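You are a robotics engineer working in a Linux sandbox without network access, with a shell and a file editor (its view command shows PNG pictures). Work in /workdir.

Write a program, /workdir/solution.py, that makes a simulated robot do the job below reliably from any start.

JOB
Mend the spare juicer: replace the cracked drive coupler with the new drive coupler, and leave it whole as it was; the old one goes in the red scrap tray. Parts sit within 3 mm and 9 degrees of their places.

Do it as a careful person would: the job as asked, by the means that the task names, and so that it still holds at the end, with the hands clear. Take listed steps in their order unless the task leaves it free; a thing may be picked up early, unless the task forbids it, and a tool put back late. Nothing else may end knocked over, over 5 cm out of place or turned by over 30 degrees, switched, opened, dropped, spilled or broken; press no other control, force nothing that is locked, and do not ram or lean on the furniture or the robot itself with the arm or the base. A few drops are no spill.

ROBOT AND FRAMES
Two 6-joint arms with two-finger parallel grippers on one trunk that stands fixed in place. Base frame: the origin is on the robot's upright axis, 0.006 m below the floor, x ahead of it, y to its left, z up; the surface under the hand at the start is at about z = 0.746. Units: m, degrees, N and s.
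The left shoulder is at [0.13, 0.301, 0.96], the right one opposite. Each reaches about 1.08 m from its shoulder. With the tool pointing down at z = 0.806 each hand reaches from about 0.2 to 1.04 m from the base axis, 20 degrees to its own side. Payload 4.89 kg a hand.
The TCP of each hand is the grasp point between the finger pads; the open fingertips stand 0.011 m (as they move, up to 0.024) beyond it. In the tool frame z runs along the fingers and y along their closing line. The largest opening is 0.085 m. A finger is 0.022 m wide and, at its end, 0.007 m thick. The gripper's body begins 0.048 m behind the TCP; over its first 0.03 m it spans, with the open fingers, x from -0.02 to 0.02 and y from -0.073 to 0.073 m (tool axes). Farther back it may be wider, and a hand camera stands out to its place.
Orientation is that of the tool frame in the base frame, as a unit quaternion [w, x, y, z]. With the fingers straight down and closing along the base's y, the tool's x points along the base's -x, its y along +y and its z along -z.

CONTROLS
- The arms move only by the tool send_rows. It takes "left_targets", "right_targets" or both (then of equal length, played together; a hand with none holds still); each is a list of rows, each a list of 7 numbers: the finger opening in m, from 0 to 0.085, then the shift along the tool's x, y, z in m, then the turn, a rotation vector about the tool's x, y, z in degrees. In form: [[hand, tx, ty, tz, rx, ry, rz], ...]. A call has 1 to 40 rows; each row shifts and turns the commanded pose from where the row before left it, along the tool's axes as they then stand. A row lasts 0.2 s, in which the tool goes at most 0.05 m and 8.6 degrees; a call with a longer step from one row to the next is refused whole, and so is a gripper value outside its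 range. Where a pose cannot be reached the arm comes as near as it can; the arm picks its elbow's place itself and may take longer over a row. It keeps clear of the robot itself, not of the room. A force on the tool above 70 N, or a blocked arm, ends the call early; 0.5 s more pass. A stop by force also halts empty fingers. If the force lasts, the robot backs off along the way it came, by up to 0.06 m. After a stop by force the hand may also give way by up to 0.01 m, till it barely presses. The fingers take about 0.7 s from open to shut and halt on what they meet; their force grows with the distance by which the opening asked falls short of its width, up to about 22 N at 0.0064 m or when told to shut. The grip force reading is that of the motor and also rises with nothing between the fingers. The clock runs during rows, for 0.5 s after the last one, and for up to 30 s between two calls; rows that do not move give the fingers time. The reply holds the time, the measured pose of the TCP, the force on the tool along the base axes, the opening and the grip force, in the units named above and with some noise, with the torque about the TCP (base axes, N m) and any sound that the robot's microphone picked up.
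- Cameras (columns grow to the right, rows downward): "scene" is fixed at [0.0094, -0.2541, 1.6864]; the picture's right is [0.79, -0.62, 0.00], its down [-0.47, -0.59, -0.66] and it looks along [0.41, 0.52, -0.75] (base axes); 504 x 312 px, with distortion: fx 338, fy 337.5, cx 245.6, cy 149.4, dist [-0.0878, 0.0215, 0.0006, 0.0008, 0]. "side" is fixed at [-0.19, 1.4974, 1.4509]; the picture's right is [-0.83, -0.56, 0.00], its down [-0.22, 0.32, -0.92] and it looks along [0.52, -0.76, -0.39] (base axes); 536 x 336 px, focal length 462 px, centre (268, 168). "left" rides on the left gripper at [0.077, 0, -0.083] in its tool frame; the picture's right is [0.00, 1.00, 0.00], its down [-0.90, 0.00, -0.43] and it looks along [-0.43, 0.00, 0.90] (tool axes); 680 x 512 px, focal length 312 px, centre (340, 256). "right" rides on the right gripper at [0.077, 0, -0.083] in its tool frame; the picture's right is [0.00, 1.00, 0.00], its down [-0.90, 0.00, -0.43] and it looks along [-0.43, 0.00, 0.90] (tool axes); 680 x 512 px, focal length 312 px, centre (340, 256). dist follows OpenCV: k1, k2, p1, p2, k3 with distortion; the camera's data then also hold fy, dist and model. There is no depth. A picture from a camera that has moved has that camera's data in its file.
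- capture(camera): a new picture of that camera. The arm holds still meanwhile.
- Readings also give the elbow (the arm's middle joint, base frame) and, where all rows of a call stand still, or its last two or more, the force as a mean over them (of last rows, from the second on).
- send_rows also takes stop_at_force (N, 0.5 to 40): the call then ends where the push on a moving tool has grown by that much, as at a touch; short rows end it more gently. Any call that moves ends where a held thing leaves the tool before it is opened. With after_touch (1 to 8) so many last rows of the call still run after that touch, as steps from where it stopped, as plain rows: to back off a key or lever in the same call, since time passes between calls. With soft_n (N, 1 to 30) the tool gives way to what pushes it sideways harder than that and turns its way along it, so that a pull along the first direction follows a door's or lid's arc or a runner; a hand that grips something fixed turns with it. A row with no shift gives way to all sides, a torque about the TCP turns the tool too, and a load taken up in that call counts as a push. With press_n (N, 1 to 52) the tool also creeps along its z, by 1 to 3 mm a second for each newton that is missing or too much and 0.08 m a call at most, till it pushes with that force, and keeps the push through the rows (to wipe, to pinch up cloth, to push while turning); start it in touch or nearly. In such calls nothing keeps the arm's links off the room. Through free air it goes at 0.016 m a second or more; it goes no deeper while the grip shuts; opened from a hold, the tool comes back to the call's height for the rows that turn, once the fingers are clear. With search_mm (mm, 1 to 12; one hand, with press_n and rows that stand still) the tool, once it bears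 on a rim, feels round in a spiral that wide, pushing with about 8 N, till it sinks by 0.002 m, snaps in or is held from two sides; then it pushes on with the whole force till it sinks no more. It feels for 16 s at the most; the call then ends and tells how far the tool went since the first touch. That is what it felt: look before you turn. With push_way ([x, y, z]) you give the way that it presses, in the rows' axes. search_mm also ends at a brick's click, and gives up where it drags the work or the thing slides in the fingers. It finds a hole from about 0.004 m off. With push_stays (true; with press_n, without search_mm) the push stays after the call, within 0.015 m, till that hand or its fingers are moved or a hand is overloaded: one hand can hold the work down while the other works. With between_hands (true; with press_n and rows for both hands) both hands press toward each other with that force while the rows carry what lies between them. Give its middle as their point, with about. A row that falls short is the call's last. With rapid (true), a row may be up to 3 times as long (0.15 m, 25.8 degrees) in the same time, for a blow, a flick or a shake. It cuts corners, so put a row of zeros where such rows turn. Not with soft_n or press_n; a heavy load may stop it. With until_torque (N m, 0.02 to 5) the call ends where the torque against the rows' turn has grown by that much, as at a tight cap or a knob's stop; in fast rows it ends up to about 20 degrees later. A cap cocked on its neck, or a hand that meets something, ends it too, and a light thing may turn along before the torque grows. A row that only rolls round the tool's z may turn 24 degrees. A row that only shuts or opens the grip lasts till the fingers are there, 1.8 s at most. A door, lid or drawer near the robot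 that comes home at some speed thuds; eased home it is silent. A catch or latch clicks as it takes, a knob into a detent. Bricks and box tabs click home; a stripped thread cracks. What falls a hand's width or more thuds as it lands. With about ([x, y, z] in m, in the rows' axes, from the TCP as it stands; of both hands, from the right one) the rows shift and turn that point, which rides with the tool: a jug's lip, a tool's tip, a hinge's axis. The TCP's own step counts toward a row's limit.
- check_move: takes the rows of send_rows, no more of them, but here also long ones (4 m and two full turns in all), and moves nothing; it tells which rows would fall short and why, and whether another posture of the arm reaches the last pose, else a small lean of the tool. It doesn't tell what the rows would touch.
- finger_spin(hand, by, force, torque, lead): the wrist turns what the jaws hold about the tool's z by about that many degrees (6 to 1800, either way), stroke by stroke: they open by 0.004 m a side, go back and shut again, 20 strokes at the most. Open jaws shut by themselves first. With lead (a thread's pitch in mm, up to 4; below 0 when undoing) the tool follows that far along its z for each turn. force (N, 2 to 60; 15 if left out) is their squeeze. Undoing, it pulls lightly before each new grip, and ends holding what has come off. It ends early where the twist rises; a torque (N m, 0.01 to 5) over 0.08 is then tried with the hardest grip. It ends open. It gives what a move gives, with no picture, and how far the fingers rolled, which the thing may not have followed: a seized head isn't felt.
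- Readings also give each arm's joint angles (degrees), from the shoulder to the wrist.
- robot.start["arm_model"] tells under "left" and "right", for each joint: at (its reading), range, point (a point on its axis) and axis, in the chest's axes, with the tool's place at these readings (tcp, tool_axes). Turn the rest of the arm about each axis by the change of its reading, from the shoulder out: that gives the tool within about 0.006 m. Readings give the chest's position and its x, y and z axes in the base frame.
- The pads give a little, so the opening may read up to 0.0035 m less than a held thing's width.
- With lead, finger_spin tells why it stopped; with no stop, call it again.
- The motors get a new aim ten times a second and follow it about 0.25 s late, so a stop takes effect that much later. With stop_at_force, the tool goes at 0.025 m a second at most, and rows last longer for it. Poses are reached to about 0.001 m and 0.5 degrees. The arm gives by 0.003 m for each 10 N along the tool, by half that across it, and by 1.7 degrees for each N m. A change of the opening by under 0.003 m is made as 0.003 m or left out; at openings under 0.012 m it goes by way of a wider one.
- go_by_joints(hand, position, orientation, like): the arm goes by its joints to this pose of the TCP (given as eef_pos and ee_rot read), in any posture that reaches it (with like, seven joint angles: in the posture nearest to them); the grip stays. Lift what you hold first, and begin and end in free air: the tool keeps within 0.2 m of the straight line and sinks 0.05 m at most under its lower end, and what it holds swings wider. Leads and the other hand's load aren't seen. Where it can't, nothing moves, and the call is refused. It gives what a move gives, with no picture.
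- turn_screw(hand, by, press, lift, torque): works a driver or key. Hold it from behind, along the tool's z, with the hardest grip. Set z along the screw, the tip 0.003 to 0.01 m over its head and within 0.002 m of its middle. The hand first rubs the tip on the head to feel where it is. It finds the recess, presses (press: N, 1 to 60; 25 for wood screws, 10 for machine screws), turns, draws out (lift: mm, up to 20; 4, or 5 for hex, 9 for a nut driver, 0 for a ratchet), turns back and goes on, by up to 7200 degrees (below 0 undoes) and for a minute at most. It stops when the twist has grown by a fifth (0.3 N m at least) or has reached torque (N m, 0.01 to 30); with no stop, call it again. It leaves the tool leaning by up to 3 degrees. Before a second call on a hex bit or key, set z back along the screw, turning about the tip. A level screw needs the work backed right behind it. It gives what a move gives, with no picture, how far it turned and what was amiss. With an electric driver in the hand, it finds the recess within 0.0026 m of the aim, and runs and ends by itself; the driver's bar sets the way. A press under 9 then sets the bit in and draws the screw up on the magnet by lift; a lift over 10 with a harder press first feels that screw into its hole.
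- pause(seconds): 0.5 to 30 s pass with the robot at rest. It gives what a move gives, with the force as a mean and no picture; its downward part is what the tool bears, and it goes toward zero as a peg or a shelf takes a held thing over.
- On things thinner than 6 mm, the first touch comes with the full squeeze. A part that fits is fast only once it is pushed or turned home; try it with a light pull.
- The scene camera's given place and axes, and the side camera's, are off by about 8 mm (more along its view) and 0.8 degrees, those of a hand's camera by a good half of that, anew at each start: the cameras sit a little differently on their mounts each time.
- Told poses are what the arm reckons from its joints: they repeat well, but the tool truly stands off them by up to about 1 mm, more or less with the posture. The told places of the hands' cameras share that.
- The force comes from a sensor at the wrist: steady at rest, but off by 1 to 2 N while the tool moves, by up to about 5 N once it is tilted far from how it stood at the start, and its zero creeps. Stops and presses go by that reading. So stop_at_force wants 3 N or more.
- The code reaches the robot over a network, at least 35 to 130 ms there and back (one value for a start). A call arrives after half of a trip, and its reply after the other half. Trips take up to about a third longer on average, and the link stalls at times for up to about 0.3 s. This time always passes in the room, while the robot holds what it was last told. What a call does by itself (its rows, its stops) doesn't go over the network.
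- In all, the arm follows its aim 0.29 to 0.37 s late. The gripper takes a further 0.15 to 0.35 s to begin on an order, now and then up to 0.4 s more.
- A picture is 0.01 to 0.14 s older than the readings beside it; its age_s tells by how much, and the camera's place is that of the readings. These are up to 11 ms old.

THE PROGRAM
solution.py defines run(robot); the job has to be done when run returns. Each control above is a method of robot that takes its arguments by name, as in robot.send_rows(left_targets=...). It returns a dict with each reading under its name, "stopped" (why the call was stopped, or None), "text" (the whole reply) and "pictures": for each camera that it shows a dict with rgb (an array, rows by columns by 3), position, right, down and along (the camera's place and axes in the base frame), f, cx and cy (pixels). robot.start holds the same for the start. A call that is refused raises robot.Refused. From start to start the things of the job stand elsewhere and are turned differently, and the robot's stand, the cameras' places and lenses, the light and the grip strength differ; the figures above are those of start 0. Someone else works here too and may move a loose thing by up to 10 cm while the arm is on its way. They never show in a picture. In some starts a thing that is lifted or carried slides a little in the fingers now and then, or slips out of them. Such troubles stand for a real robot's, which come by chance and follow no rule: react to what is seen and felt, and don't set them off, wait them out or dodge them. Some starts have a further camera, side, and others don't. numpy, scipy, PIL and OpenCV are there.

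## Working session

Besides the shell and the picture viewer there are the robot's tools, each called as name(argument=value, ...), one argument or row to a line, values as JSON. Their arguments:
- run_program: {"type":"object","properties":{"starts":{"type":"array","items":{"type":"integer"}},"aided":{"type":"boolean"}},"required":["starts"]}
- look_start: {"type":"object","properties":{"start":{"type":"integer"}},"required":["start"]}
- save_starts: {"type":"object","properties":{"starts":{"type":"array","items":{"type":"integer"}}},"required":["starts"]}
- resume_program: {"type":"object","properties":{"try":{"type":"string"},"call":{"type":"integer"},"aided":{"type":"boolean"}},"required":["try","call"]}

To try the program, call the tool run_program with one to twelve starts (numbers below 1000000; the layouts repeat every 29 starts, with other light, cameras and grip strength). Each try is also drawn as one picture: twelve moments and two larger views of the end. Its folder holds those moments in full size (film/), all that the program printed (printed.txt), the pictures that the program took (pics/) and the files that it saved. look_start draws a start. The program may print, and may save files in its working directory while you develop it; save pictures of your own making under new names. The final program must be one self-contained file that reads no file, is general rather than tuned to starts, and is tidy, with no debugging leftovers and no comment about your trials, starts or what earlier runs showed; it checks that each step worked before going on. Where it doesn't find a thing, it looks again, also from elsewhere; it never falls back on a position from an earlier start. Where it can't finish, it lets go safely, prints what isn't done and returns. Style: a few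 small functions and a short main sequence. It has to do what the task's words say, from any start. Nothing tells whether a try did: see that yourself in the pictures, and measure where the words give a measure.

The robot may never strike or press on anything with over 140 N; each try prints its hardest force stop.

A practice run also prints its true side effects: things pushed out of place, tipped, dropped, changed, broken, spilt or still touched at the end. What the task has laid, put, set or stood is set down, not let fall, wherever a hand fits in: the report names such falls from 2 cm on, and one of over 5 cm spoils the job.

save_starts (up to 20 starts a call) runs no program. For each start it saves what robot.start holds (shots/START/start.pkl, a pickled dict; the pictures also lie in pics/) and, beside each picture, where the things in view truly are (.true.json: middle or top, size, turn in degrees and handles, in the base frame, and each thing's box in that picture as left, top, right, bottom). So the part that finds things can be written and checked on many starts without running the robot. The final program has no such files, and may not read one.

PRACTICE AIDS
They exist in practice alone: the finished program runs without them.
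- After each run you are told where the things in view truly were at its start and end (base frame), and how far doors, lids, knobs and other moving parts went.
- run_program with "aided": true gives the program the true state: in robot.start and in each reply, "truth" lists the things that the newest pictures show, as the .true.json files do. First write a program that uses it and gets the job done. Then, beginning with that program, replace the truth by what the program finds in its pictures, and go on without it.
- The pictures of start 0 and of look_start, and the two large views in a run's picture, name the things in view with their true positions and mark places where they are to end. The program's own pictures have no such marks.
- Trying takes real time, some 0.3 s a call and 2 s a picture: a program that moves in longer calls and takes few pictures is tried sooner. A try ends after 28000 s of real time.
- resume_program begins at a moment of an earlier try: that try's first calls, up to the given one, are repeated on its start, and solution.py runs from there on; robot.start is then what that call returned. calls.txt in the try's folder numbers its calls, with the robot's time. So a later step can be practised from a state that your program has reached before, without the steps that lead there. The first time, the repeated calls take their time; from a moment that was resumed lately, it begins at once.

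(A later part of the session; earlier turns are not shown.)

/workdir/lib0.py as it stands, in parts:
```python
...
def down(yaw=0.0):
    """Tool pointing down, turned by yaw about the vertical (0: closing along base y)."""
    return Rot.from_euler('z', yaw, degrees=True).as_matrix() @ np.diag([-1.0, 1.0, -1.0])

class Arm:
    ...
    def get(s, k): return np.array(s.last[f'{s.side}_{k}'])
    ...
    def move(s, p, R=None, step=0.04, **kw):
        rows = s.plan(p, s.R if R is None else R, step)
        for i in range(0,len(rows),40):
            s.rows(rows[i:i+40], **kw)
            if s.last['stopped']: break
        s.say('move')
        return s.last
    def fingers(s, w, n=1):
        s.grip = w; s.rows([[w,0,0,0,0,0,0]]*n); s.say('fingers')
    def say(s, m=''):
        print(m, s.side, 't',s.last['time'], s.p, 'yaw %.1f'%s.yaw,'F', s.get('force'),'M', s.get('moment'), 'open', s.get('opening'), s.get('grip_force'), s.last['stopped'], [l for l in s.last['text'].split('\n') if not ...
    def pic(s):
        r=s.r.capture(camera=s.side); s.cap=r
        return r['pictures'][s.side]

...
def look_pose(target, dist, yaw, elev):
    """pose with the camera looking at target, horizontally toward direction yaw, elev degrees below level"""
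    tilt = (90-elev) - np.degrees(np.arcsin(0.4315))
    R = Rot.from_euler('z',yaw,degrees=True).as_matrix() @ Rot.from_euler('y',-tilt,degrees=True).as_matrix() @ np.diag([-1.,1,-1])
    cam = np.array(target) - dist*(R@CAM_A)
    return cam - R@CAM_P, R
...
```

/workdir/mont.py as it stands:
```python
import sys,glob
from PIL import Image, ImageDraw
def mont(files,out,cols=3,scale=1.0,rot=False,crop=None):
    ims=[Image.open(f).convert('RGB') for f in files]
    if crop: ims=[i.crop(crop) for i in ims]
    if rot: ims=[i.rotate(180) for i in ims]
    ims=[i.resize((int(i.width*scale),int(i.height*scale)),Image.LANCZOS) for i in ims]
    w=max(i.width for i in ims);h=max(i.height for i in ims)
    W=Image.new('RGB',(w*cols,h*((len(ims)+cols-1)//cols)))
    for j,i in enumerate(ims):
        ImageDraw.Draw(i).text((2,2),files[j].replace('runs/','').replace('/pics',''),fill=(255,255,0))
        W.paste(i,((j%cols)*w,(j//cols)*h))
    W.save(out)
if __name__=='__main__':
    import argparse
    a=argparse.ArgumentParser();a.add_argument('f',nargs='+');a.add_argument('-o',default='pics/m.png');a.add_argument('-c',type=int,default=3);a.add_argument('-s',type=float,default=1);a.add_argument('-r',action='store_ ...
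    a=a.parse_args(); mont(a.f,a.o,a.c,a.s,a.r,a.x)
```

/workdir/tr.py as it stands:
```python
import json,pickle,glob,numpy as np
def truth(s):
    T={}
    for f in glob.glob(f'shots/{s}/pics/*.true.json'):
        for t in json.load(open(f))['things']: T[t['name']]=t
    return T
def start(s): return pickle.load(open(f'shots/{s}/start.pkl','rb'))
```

View /workdir/pics/m.png

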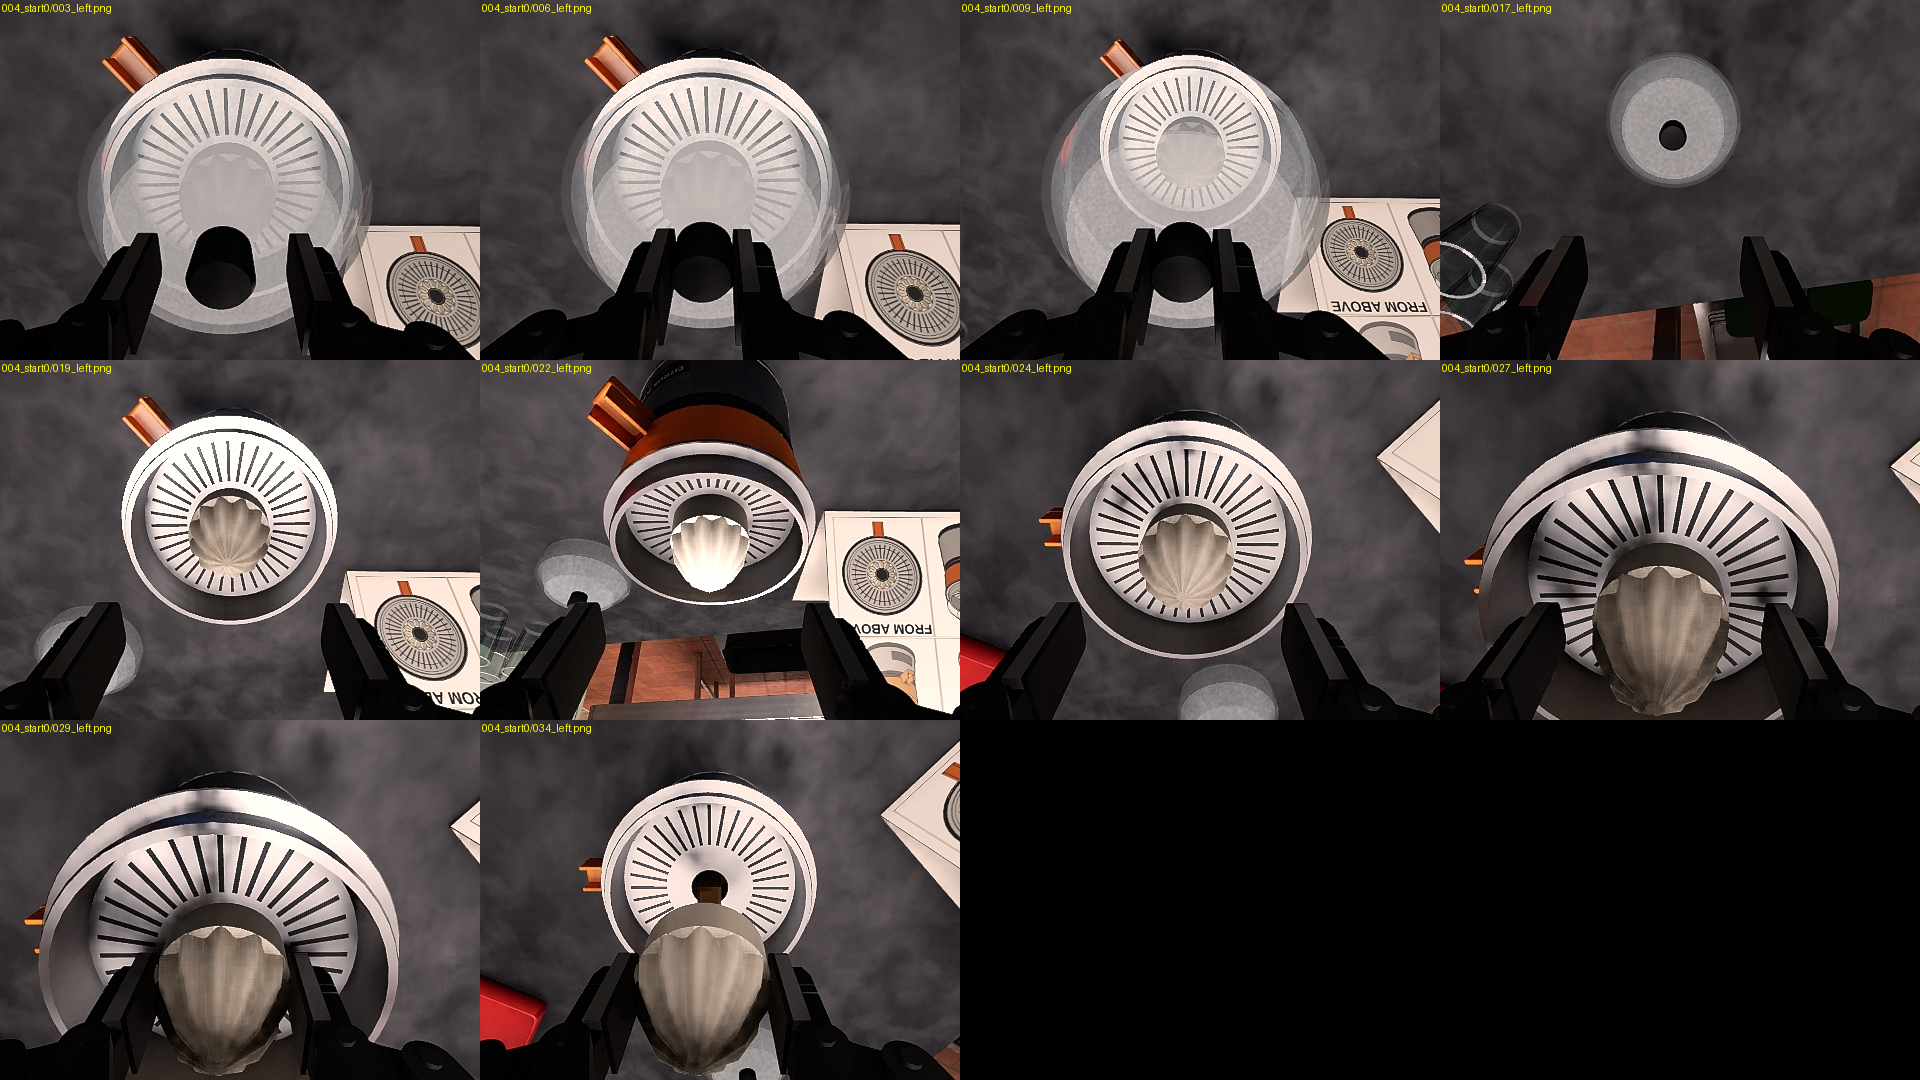

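```bash
cd /workdir && cat lib0.py > solution.py; cat >> solution.py <<'E'
def run(robot):
    L=Arm(robot,'left'); Rr=Arm(robot,'right')
    J=np.array([0.472,0.342]); z0=0.746
    def at(xy,z): return [xy[0],xy[1],z]
    def tr(*n):
        for t in L.cap['truth']:
            if any(k in t['name'] for k in n): print('    ',t)
    def under(t,d=0.22):
        p,R=look_pose(t,d,90,-8); Rr.move(p,R); Rr.pic()
    L.move(at(J,1.05),down(-49))
    under(at(J,1.03),0.2)
    p,R=look_pose(at(J,1.03),0.2,90,-30); Rr.move(p+[0,0,0.0],R); Rr.pic()
    under(at(J,1.03),0.33)
    P=[0.30,0.60]
    L.move(at(P,1.04),down(-49)); L.move(at(P,0.79),down(-49)); L.move(at(P,0.76),down(-49),step=0.003,stop_at_force=4)
    L.fingers(0.075); L.move(at(P,0.9),down(-49)); L.pic(); tr('cone')
    L.move(at(P,1.0)); L.grip=0.03
    L.move(at(J,0.98),down(-49)); L.pic()
    y=np.array([-np.sin(np.radians(-49)),np.cos(np.radians(-49))])
    G=J+0.060*y
    L.move(at(G,0.95),down(-49)); L.pic()
    L.move(at(G,0.90),down(-49),step=0.003,stop_at_force=4); L.pic()
    L.move(L.p+[0,0,0.003]); L.fingers(0); L.pic()
    L.move(L.p+[0,0,0.01],step=0.003)
    L.move(at(G,1.06),step=0.02); L.pic(); tr('strainer','bowl')
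    under(at(J,1.03),0.24)
    p,R=look_pose(at(J,1.03),0.24,90,-25); Rr.move(p,R); Rr.pic()
    under(at(J,1.03),0.33)
E
```

```text
(no output)
```

resume_program(
  try="004_start0",
  call=28,
  aided=true,
)

```text
start 0: the program ran to its end; ended at 77 s after 32 calls; force stops 0; side effects: sj strainer is still touched; picture: runs/005_start0/film.png
truly, at the start (base frame, m): spare juicer middle [0.472, 0.342, 0.804], turned -49.0 degrees; new drive coupler middle [0.322, 0.452, 0.778], turned 20.0 degrees; juicer bowl middle [0.461, 0.332, 0.867], turned -49.0 degrees; pulp strainer middle [0.472, 0.342, 0.895], turned -49.0 degrees; reamer cone middle [0.472, 0.342, 0.911], turned -49.0 degrees; juicer cover middle [0.472, 0.342, 0.933], turned -49.0 degrees; scrap tray top [0.404, -0.042, 0.751], turned -79.0 degrees; red scrap tray middle [0.404, -0.042, 0.762], turned -79.0 degrees; spare juicer leaflet middle [0.684, 0.702, 0.89], turned -90.0 degrees
truly, at the end (base frame, m): spare juicer middle [0.472, 0.342, 0.804], turned -49.0 degrees; new drive coupler middle [0.322, 0.452, 0.778], turned 20.0 degrees; juicer bowl middle [0.461, 0.332, 0.867], turned -49.0 degrees; pulp strainer middle [0.47, 0.342, 1.046], turned -48.0 degrees; reamer cone middle [0.301, 0.6, 0.774], turned -44.0 degrees; juicer cover middle [0.699, 0.15, 0.782], turned -49.0 degrees; cracked drive coupler middle [0.472, 0.342, 0.872], turned -49.0 degrees; scrap tray top [0.404, -0.042, 0.751], turned -79.0 degrees; red scrap tray middle [0.404, -0.042, 0.762], turned -79.0 degrees; spare juicer leaflet middle [0.684, 0.702, 0.89], turned -90.0 degrees
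as asked; the commanded pose now lies on the row's line, as far along as the tool got ["stopped in row 7 (left hand): the force on the tool changed by as much as was asked; the commanded pose now lies on the row's line, as far along as the tool got"]
fingers left t 53.4 [0.3005 0.6001 0.7776] yaw -49.3 F [-0.2 -0.2  0.4] M [ 0.04 -0.03  0.01] open 0.0756 0.1 None []
move left t 55.1 [0.2993 0.5983 0.9   ] yaw -48.8 F [-0.3  0.1 -0.5] M [ 0.   -0.03 -0.02] open 0.0756 0.1 None []
     {'name': 'reamer cone', 'centre': [0.301, 0.6, 0.774], 'size': [0.051, 0.051, 0.054], 'yaw': -44.0, 'tilt': 0, 'foot_top_z': [0.746, 0.801]}
move left t 56.6 [0.3006 0.5997 1.    ] yaw -48.8 F [-0.2  0.  -0.6] M [ 0.   -0.03 -0.01] open 0.0756 0.1 None []
move left t 59.0 [0.4717 0.3423 0.979 ] yaw -49.2 F [-0.3  0.4  0. ] M [-0.06 -0.03  0.  ] open 0.03 0.0 None []
move left t 60.4 [0.5179 0.3815 0.9504] yaw -48.8 F [-0.5 -0.3  0.1] M [ 0.06 -0.08  0.  ] open 0.03 0.0 None []
move left t 64.7 [0.518  0.3817 0.9055] yaw -48.8 F [0.  0.2 1.6] M [-0.05  0.    0.  ] open 0.03 0.3 stopped in row 17 (left hand): the force on the tool changed by as much as was asked; the commanded pose now lies on the row's line, as far along as the tool got ["stopped in row 17 (left hand): the force on the tool changed by as much as was asked; the commanded pose now lies on the row's line, as far along as the tool got"]
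move left t 65.9 [0.5177 0.3814 0.9087] yaw -48.8 F [ 0.   0.5 -0.2] M [-0.05 -0.01 -0.02] open 0.03 0.1 None []
fingers left t 67.3 [0.5177 0.3814 0.9088] yaw -48.9 F [-0.1  0.5  0.5] M [-0.1   0.05 -0.02] open 0.0115 22.0 None []
move left t 69.1 [0.518  0.3814 0.9182] yaw -48.8 F [-0.1  0.  -1.3] M [ 0.06 -0.06 -0.02] open 0.0113 21.9 None []
move left t 71.5 [0.5167 0.3823 1.0605] yaw -48.8 F [-0.4  0.3 -1.2] M [-0.01 -0.09 -0.02] open 0.0113 21.6 None []
     {'name': 'juicer bowl', 'centre': [0.461, 0.332, 0.867], 'size': [0.133, 0.162, 0.054], 'yaw': -49.0, 'tilt': 0, 'foot_top_z': [0.84, 0.894]}
     {'name': 'pulp strainer', 'centre': [0.47, 0.341, 1.046], 'size': [0.136, 0.136, 0.034], 'yaw': -48.0, 'tilt': 1, 'foot_top_z': [1.028, 1.064]}
move right t 73.0 [0.4718 0.2066 1.0447] yaw 90.0 F [ 2.2  0.6 -0.5] M [0.04 0.02 0.32] open 0.0852 0.1 None []
move right t 74.6 [0.4719 0.208  1.0046] yaw 89.9 F [ 2.6  1.3 -1.5] M [ 0.22 -0.08  0.4 ] open 0.0852 0.1 None []
move right t 76.5 [0.4718 0.1177 1.0322] yaw 90.1 F [ 2.4  1.2 -0.9] M [0.07 0.05 0.34] open 0.0852 0.1 None []
```

```bash
cd /workdir && sed -i "s/('left','right','time','chest')/('left','right','time','chest','stopped')/" lib0.py; head -12 runs/005_start0/printed.txt|cut -c1-250 ; cat runs/005_start0/calls.txt | tail -3; python3 mont.py $(ls runs/005_start0/pics/*.png | grep -v /000) -x 60 30 620 450 -c 4 -s 0.9
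```

```text
move left t 37.9 [0.4718 0.3421 1.0503] yaw -49.3 F [ 0.1  0.1 -0.7] M [-0.01  0.01 -0.02] open 0.0504 21.5 None []
move right t 41.5 [0.4725 0.2468 1.0501] yaw 89.8 F [ 2.2  1.2 -1. ] M [0.1  0.02 0.35] open 0.0852 0.1 None []
move right t 43.0 [0.4716 0.2451 1.0137] yaw 89.9 F [ 3.1  0.9 -1.8] M [ 0.29 -0.11  0.48] open 0.0852 0.0 None []
move right t 45.0 [0.4731 0.1178 1.0313] yaw 90.0 F [ 1.8  1.6 -1.8] M [0.18 0.02 0.29] open 0.0852 0.0 None []
move left t 47.5 [0.2989 0.5985 1.0401] yaw -48.8 F [ 0.3 -0.4 -0.6] M [0.08 0.05 0.01] open 0.0504 21.8 None []
move left t 49.8 [0.3007 0.5987 0.7908] yaw -48.8 F [ 0.1  0.2 -0.4] M [-0.01  0.02  0.01] open 0.0504 20.9 None []
move left t 51.8 [0.3005 0.6002 0.7776] yaw -48.8 F [-0.2  0.2  0.4] M [ 0.03 -0.03  0.01] open 0.0504 21.5 stopped in row 7 (left hand): the force on the tool changed by as much as was asked; the commanded pose now lies on the row's line, as far alo
fingers left t 53.4 [0.3005 0.6001 0.7776] yaw -49.3 F [-0.2 -0.2  0.4] M [ 0.04 -0.03  0.01] open 0.0756 0.1 None []
move left t 55.1 [0.2993 0.5983 0.9   ] yaw -48.8 F [-0.3  0.1 -0.5] M [ 0.   -0.03 -0.02] open 0.0756 0.1 None []
     {'name': 'reamer cone', 'centre': [0.301, 0.6, 0.774], 'size': [0.051, 0.051, 0.054], 'yaw': -44.0, 'tilt': 0, 'foot_top_z': [0.746, 0.801]}
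move left t 56.6 [0.3006 0.5997 1.    ] yaw -48.8 F [-0.2  0.  -0.6] M [ 0.   -0.03 -0.01] open 0.0756 0.1 None []
move left t 59.0 [0.4717 0.3423 0.979 ] yaw -49.2 F [-0.3  0.4  0. ] M [-0.06 -0.03  0.  ] open 0.03 0.0 None []
58 74.7 s capture
59 76.5 s send_rows
60 76.6 s capture
```

View /workdir/pics/m.png

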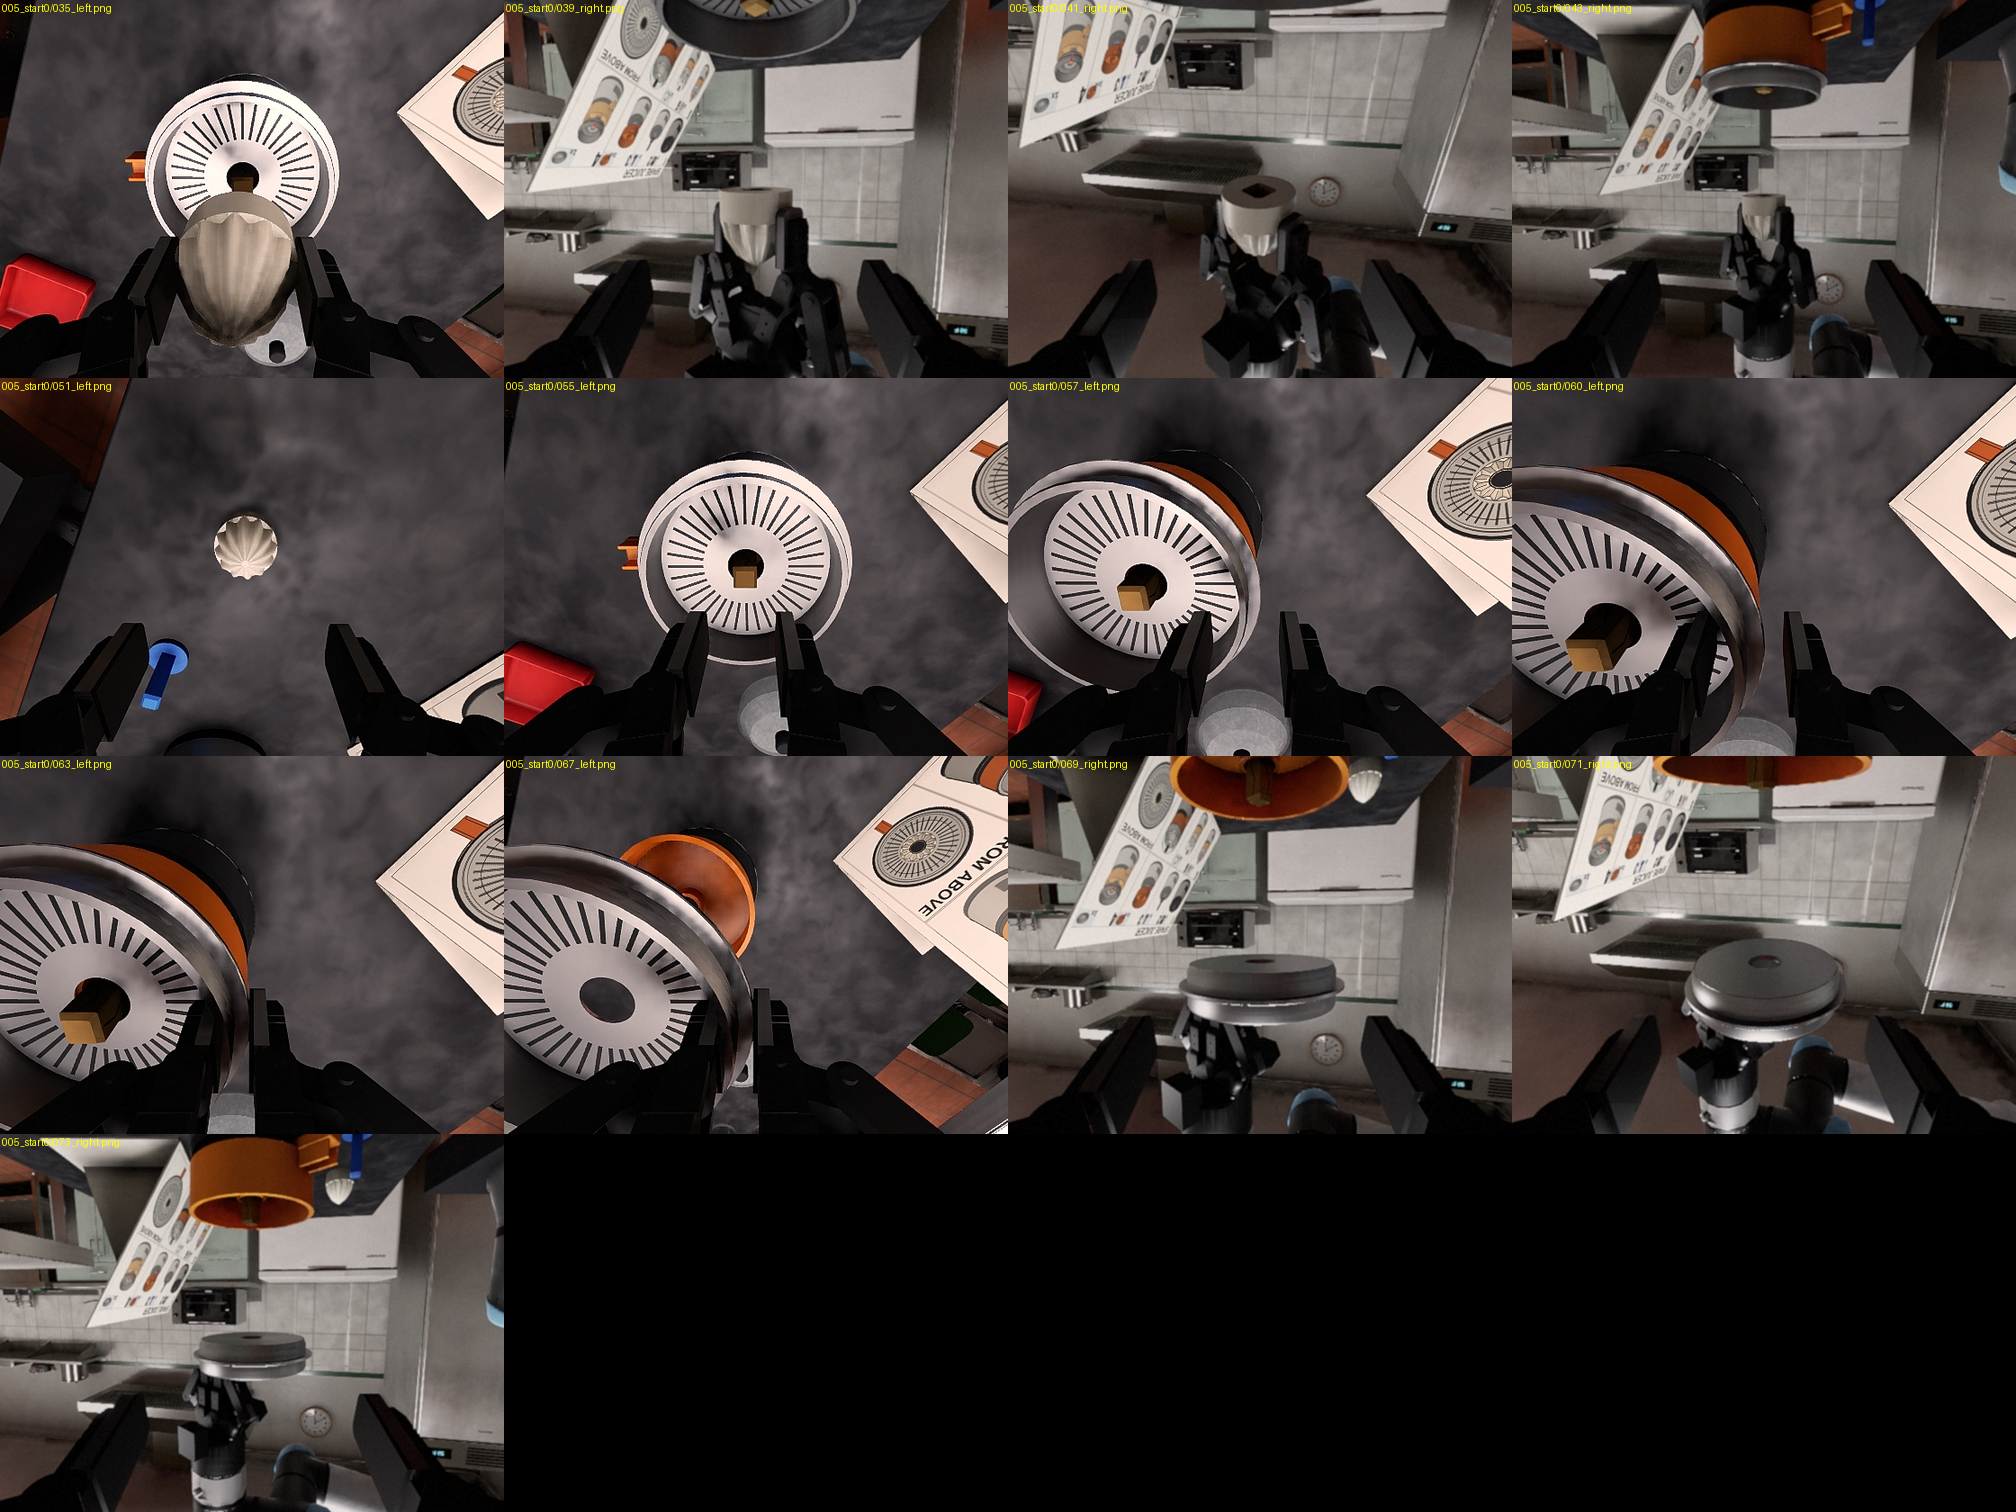

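```bash
cd /workdir && cat lib0.py > solution.py; cat >> solution.py <<'E'
def run(robot):
    L=Arm(robot,'left'); Rr=Arm(robot,'right')
    J=np.array([0.472,0.342]); z0=0.746
    def at(xy,z): return [xy[0],xy[1],z]
    def tr(*n):
        for t in L.cap['truth']:
            if any(k in t['name'] for k in n): print('    ',t)
    def under(t,d=0.22,e=-8,pic=True):
        p,R=look_pose(t,d,90,e); Rr.move(p,R)
        if pic: Rr.pic()
    y=np.array([-np.sin(np.radians(-49)),np.cos(np.radians(-49))])
    P=np.array([0.70,0.33])+0.06*y
    L.move(at(P,1.04),down(-49)); L.move(at(P,0.79),down(-49)); L.move(at(P,0.76),down(-49),step=0.003,stop_at_force=4)
    L.fingers(0.03); L.move(at(P,0.9),down(-49)); L.pic(); tr('strainer')
    L.move(at(P,1.0))
    L.move(at(J,0.98),down(-49)); L.pic()
    G=J+0.063*y
    L.move(at(G,0.95),down(-49))
    L.move(at(G,0.885),down(-49),step=0.003,stop_at_force=4); L.pic()
    L.fingers(0)
    L.move(L.p+[0,0,0.01],step=0.003)
    L.move(at(G,1.07),step=0.02); L.pic(); tr('strainer','bowl')
    under(at(J,1.03),0.24,0); under(at(J,1.03),0.24,-30); under(at(J,1.03),0.45,pic=False)
    P=np.array([0.5,0.14])+0.06*y
    L.move(at(P,1.04),down(-49)); L.move(at(P,0.81),down(-49)); L.move(at(P,0.76),down(-49),step=0.003,stop_at_force=4)
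    L.fingers(0.03); L.move(at(P,0.9),down(-49)); L.pic(); tr('bowl')
    L.move(at(P,1.0))
    L.move(at(J,0.98),down(-49)); L.pic()
    L.move(at(J,0.94),down(-49)); L.pic()
    L.move(at(J,0.89),down(-49),step=0.003,stop_at_force=4); L.fingers(0); L.pic()
    for i in range(4): L.move(L.p+[0,0,0.003],step=0.003)
    L.move(at(J,0.95),step=0.01); L.pic()
    L.move(at(J,1.07),step=0.02); tr('cracked')
    under(at(J,1.02),0.2,-30)
    under(at(J,0.85),0.2,45)
    under(at(J,0.85),0.25,25)
    under(at(J,1.03),0.45,pic=False)
E
```

```text
(no output)
```

resume_program(
  try="005_start0",
  call=59,
  aided=true,
)

```text
start 0: the program ran to its end; ended at 147 s after 49 calls; force stops 0; side effects: sj worn is still touched; picture: runs/006_start0/film.png
truly, at the start (base frame, m): spare juicer middle [0.472, 0.342, 0.804], turned -49.0 degrees; new drive coupler middle [0.322, 0.452, 0.778], turned 20.0 degrees; juicer bowl middle [0.461, 0.332, 0.867], turned -49.0 degrees; pulp strainer middle [0.472, 0.342, 0.895], turned -49.0 degrees; reamer cone middle [0.472, 0.342, 0.911], turned -49.0 degrees; juicer cover middle [0.472, 0.342, 0.933], turned -49.0 degrees; scrap tray top [0.404, -0.042, 0.751], turned -79.0 degrees; red scrap tray middle [0.404, -0.042, 0.762], turned -79.0 degrees; spare juicer leaflet middle [0.684, 0.702, 0.89], turned -90.0 degrees
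truly, at the end (base frame, m): spare juicer middle [0.472, 0.342, 0.804], turned -49.0 degrees; new drive coupler middle [0.322, 0.452, 0.778], turned 20.0 degrees; juicer bowl middle [0.487, 0.128, 0.774], turned -48.0 degrees; pulp strainer middle [0.698, 0.329, 0.763], turned -49.0 degrees; reamer cone middle [0.3, 0.6, 0.774], turned -48.0 degrees; juicer cover middle [0.699, 0.15, 0.782], turned -49.0 degrees; cracked drive coupler middle [0.472, 0.342, 1.052], turned -49.0 degrees; scrap tray top [0.404, -0.042, 0.751], turned -79.0 degrees; red scrap tray middle [0.404, -0.042, 0.762], turned -79.0 degrees; juice glass middle [0.826, -0.069, 0.793], turned -79.0 degrees
2 F [0.2 0.4 0.5] M [-0.11  0.13 -0.01] open 0.0043 19.0 stopped in row 9 (left hand): the force on the tool changed by as much as was asked; the commanded pose now lies on the row's line, as far along as the tool got []
fingers left t 116.4 [0.5456 0.1792 0.7916] yaw -49.1 F [-0.2  0.2  0.1] M [-0.01 -0.02 -0.01] open 0.03 0.1 None []
move left t 117.8 [0.5446 0.1798 0.8998] yaw -49.0 F [-0.4  0.1 -0.2] M [ 0.   -0.05 -0.03] open 0.03 0.0 None []
     {'name': 'juicer bowl', 'centre': [0.487, 0.128, 0.774], 'size': [0.133, 0.162, 0.054], 'yaw': -48.0, 'tilt': 0, 'foot_top_z': [0.746, 0.801]}
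move left t 119.4 [0.5459 0.1794 0.9999] yaw -49.0 F [-0.2 -0.3 -0.3] M [ 0.06 -0.02 -0.01] open 0.03 0.0 None []
move left t 121.2 [0.4713 0.3418 0.9797] yaw -49.1 F [ 0.1 -0.5 -0.3] M [ 0.09  0.01 -0.01] open 0.03 0.1 None []
move left t 122.4 [0.4723 0.3421 0.9403] yaw -48.7 F [-0.2  0.   0.5] M [ 0.02 -0.03  0.  ] open 0.03 0.0 None []
move left t 126.7 [0.4725 0.342  0.8895] yaw -49.0 F [-0.1 -0.1  0.5] M [ 0.02 -0.02  0.  ] open 0.03 0.1 None []
fingers left t 128.2 [0.4722 0.3417 0.8894] yaw -49.0 F [-1.5 -1.2  0.3] M [-0.05  0.05  0.01] open 0.0149 21.6 None []
move left t 129.5 [0.4722 0.3417 0.8895] yaw -49.0 F [-1.1 -3.1 -4.8] M [-0.02  0.02  0.01] open 0.0149 21.9 None []
move left t 130.8 [0.4719 0.342  0.8923] yaw -49.1 F [-0.6 -0.7 -9.6] M [-0.08  0.04  0.01] open 0.0149 21.8 None []
move left t 132.0 [0.4719 0.3421 0.8947] yaw -49.1 F [ -2.7  -2.2 -10.8] M [-0.07  0.03  0.  ] open 0.0149 22.0 None []
move left t 133.2 [0.472  0.342  0.8975] yaw -49.1 F [ -1.2  -1.4 -10.6] M [ 0.02  0.02 -0.01] open 0.0149 21.4 None []
move left t 135.3 [0.4725 0.342  0.9536] yaw -49.1 F [-0.2  0.  -1.2] M [ 0.02 -0.02 -0.02] open 0.0149 21.7 None []
move left t 137.4 [0.4722 0.3418 1.0695] yaw -49.1 F [-0.3 -0.1 -1. ] M [ 0.02 -0.03 -0.02] open 0.0149 22.0 None []
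     {'name': 'cracked drive coupler', 'centre': [0.472, 0.343, 0.936], 'size': [0.041, 0.041, 0.064], 'yaw': -49.0, 'tilt': 0, 'foot_top_z': [0.904, 0.968]}
move right t 140.0 [0.4716 0.246  1.0026] yaw 89.9 F [ 2.2  0.7 -1.6] M [ 0.25 -0.12  0.34] open 0.0852 0.1 None []
move right t 142.9 [0.4721 0.301  0.9384] yaw 90.2 F [ 0.3 -0.8 -0.3] M [0.13 0.02 0.01] open 0.0852 0.0 None []
move right t 144.5 [0.4714 0.2276 0.9407] yaw 89.5 F [ 1.2  0.9 -1. ] M [0.   0.11 0.13] open 0.0852 0.1 None []
move right t 146.9 [ 0.4736 -0.0011  1.0161] yaw 90.0 F [ 1.5  0.8 -1.4] M [0.18 0.04 0.23] open 0.0852 0.0 None []
```

```bash
cd /workdir && head -24 runs/006_start0/printed.txt|cut -c1-190 ; cat runs/006_start0/calls.txt | tail -3; python3 mont.py $(ls runs/006_start0/pics/*.png | grep -v /000) -x 100 60 580 420 -c 4 -s 1.05
```

```text
move left t 78.7 [0.7458 0.3705 1.04  ] yaw -48.7 F [-0.6 -0.4 -0.9] M [ 0.09 -0.12  0.  ] open 0.0113 21.9 None []
move left t 80.9 [0.7449 0.3685 0.79  ] yaw -49.1 F [-0.1 -0.1 -0.8] M [ 0.05 -0.06  0.01] open 0.0113 22.0 None []
move left t 83.1 [0.7453 0.3693 0.7765] yaw -49.2 F [0.1 0.  1.2] M [ 0.    0.   -0.01] open 0.0113 21.7 stopped in row 8 (left hand): the force on the tool changed by as much as was asked; 
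fingers left t 84.5 [0.7452 0.3692 0.7765] yaw -49.0 F [-0.4  0.2  0.1] M [-0.02 -0.05  0.01] open 0.0295 0.0 None []
move left t 86.2 [0.7453 0.3696 0.9001] yaw -49.1 F [ 0.1  0.1 -0.6] M [ 0.01  0.02 -0.01] open 0.0295 0.2 None []
     {'name': 'pulp strainer', 'centre': [0.698, 0.329, 0.763], 'size': [0.136, 0.136, 0.034], 'yaw': -49.0, 'tilt': 0, 'foot_top_z': [0.746, 0.78]}
move left t 87.8 [0.7453 0.3697 0.9999] yaw -49.1 F [-0.2 -0.3  0. ] M [ 0.05 -0.01 -0.01] open 0.0295 0.2 None []
move left t 90.0 [0.4715 0.3417 0.9794] yaw -49.0 F [ 0.1  0.2 -0.2] M [-0.01  0.02 -0.01] open 0.0295 0.0 None []
move left t 91.4 [0.5197 0.3837 0.9502] yaw -49.2 F [-0.4 -0.2 -0.5] M [ 0.04 -0.08 -0.01] open 0.0295 0.1 None []
move left t 96.6 [0.5202 0.3832 0.8846] yaw -48.7 F [-0.4 -0.1  0.4] M [ 0.02 -0.05  0.  ] open 0.0295 0.1 None []
fingers left t 98.3 [0.52   0.3832 0.8851] yaw -48.7 F [-0.6  0.3  2.5] M [-0.18  0.21 -0.06] open 0.0043 19.7 None []
move left t 100.0 [0.5199 0.3835 0.8942] yaw -48.7 F [-0.5  0.1 -2.1] M [ 0.1  -0.1  -0.05] open 0.0043 19.1 None []
move left t 102.6 [0.5192 0.3832 1.0698] yaw -48.6 F [-0.1  0.1 -1.5] M [ 0.05 -0.07 -0.02] open 0.0043 19.0 None []
     {'name': 'juicer bowl', 'centre': [0.461, 0.332, 1.051], 'size': [0.133, 0.162, 0.054], 'yaw': -48.0, 'tilt': 1, 'foot_top_z': [1.022, 1.08]}
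     {'name': 'pulp strainer', 'centre': [0.698, 0.329, 0.763], 'size': [0.136, 0.136, 0.034], 'yaw': -49.0, 'tilt': 0, 'foot_top_z': [0.746, 0.78]}
move right t 104.2 [0.4722 0.2101 1.0638] yaw 90.1 F [ 1.7 -0.1 -0.9] M [0.14 0.04 0.25] open 0.0852 0.0 None []
move right t 106.0 [0.4716 0.2117 0.9938] yaw 89.7 F [ 2.3  1.1 -1.5] M [ 0.25 -0.12  0.37] open 0.0852 0.2 None []
move right t 108.4 [ 0.473  -0.0026  1.0144] yaw 90.2 F [ 2.4  1.5 -1.7] M [0.16 0.04 0.33] open 0.0852 0.1 None []
move left t 110.5 [0.5448 0.1789 1.0404] yaw -49.0 F [-0.3  0.3 -1.2] M [ 0.02 -0.09 -0.01] open 0.0043 18.9 None []
move left t 112.5 [0.5458 0.18   0.8106] yaw -49.0 F [ 0.   0.4 -0.8] M [ 0.02 -0.05  0.  ] open 0.0043 19.4 None []
move left t 114.9 [0.5458 0.1795 0.7916] yaw -49.2 F [0.2 0.4 0.5] M [-0.11  0.13 -0.01] open 0.0043 19.0 stopped in row 9 (left hand): the force on the tool changed by as much as was asked;
fingers left t 116.4 [0.5456 0.1792 0.7916] yaw -49.1 F [-0.2  0.2  0.1] M [-0.01 -0.02 -0.01] open 0.03 0.1 None []
move left t 117.8 [0.5446 0.1798 0.8998] yaw -49.0 F [-0.4  0.1 -0.2] M [ 0.   -0.05 -0.03] open 0.03 0.0 None []
     {'name': 'juicer bowl', 'centre': [0.487, 0.128, 0.774], 'size': [0.133, 0.162, 0.054], 'yaw': -48.0, 'tilt': 0, 'foot_top_z': [0.746, 0.801]}
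106 144.5 s send_rows
107 144.6 s capture
108 146.9 s send_rows
```

View /workdir/pics/m.png

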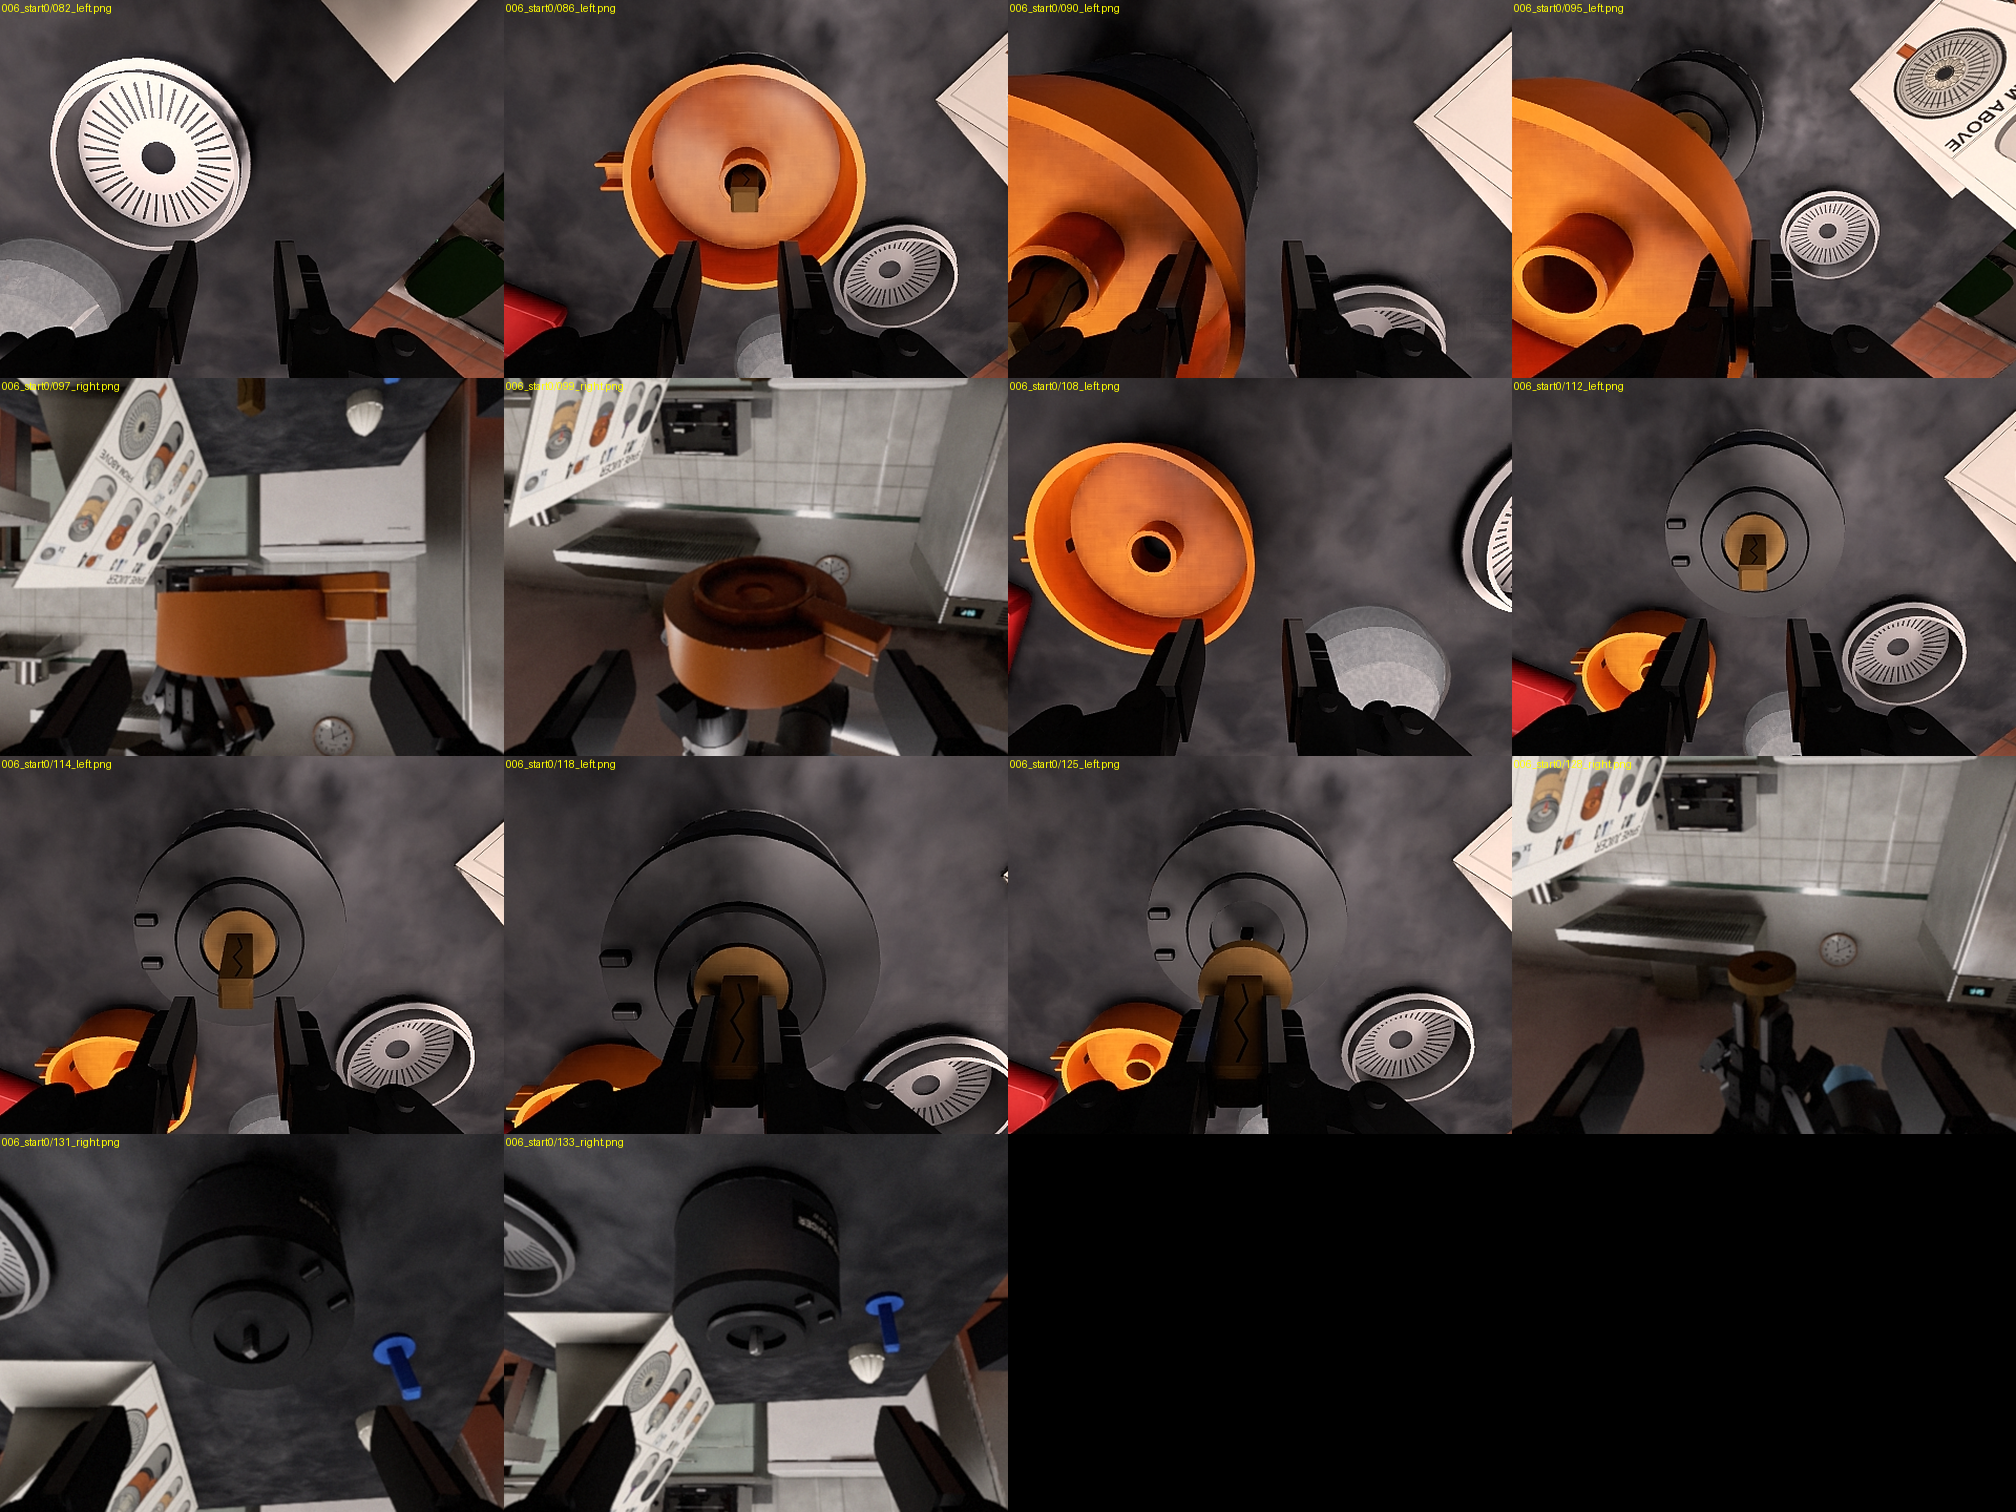

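```bash
cd /workdir && python3 -c "
from tr import *
np.set_printoptions(precision=4,suppress=True,linewidth=200)
rows=[];ss=[]
for s in range(29):
    T=truth(s); d=start(s)
    if s<10: print(s,[(k,v['f'],v['cx'],v['cy'],v.get('dist'),v['rgb'].shape[:2]) for k,v in d['pictures'].items() if k in('left','right')])
    z=T['spare juicer']['foot_top_z'][0]
    sc=(T['spare juicer']['size'][0]+T['juicer bowl']['size'][1]+T['pulp strainer']['size'][0]+T['juicer cover']['size'][0]+T['juicer bowl']['size'][0])/(0.14+.162+.136+.134+.133)
    r=[]
    for n in ['spare juicer','new drive coupler','juicer bowl','pulp strainer','reamer cone','juicer cover']:
        t=T[n]; r.append([t['size'][0]/2,t['size'][1],t['size'][2],t['foot_top_z'][0]-z,t['foot_top_z'][1]-z])
    rows.append(np.array(r)/sc); ss.append(sc)
print(np.mean(rows,0),np.std(rows,0).max(),np.sort(ss))
print(set(('dist' in start(s)['pictures']['left'], start(s)['pictures']['left']['f']) for s in range(29)))
from PIL import Image
W=Image.new('RGB',(340*6,256*5))
for s in range(29): W.paste(Image.fromarray(start(s)['pictures']['left']['rgb']).resize((340,256)),((s%6)*340,(s//6)*256))
W.save('pics/m.png')
"
```

```text
0 [('right', 311.8, 340.0, 256.0, None, (512, 680)), ('left', 311.8, 340.0, 256.0, None, (512, 680))]
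1 [('right', 311.8, 340.0, 256.0, None, (512, 680)), ('left', 311.8, 340.0, 256.0, None, (512, 680))]
2 [('right', 311.8, 340.0, 256.0, None, (512, 680)), ('left', 311.8, 340.0, 256.0, None, (512, 680))]
3 [('right', 311.8, 340.0, 256.0, None, (512, 680)), ('left', 311.8, 340.0, 256.0, None, (512, 680))]
4 [('right', 311.8, 340.0, 256.0, None, (512, 680)), ('left', 311.8, 340.0, 256.0, None, (512, 680))]
5 [('right', 311.8, 340.0, 256.0, None, (512, 680)), ('left', 311.8, 340.0, 256.0, None, (512, 680))]
6 [('right', 311.8, 340.0, 256.0, None, (512, 680)), ('left', 311.8, 340.0, 256.0, None, (512, 680))]
7 [('right', 311.8, 340.0, 256.0, None, (512, 680)), ('left', 311.8, 340.0, 256.0, None, (512, 680))]
8 [('right', 311.8, 340.0, 256.0, None, (512, 680)), ('left', 311.8, 340.0, 256.0, None, (512, 680))]
9 [('right', 311.8, 340.0, 256.0, None, (512, 680)), ('left', 311.8, 340.0, 256.0, None, (512, 680))]
[[0.0702 0.1404 0.1142 0.     0.1142]
 [0.0206 0.0411 0.0637 0.     0.0637]
 [0.0665 0.162  0.0543 0.0936 0.1479]
 [0.0679 0.1358 0.0336 0.1321 0.1656]
 [0.0253 0.0505 0.0543 0.1376 0.1919]
 [0.0669 0.1339 0.0712 0.1507 0.222 ]] 0.00046950016130885205 [0.9872 0.9872 0.9929 1.     1.0213 1.0241 1.0241 1.0312 1.0369 1.0383 1.0468 1.0468 1.0525 1.0539 1.061  1.0681 1.0681 1.0681 1.0681 1.0752 1.0752 1.0752 1.0752 1.0766 1.0894 1.0965 1.0979 1.0979
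 1.0979]
{(False, 311.8)}
```

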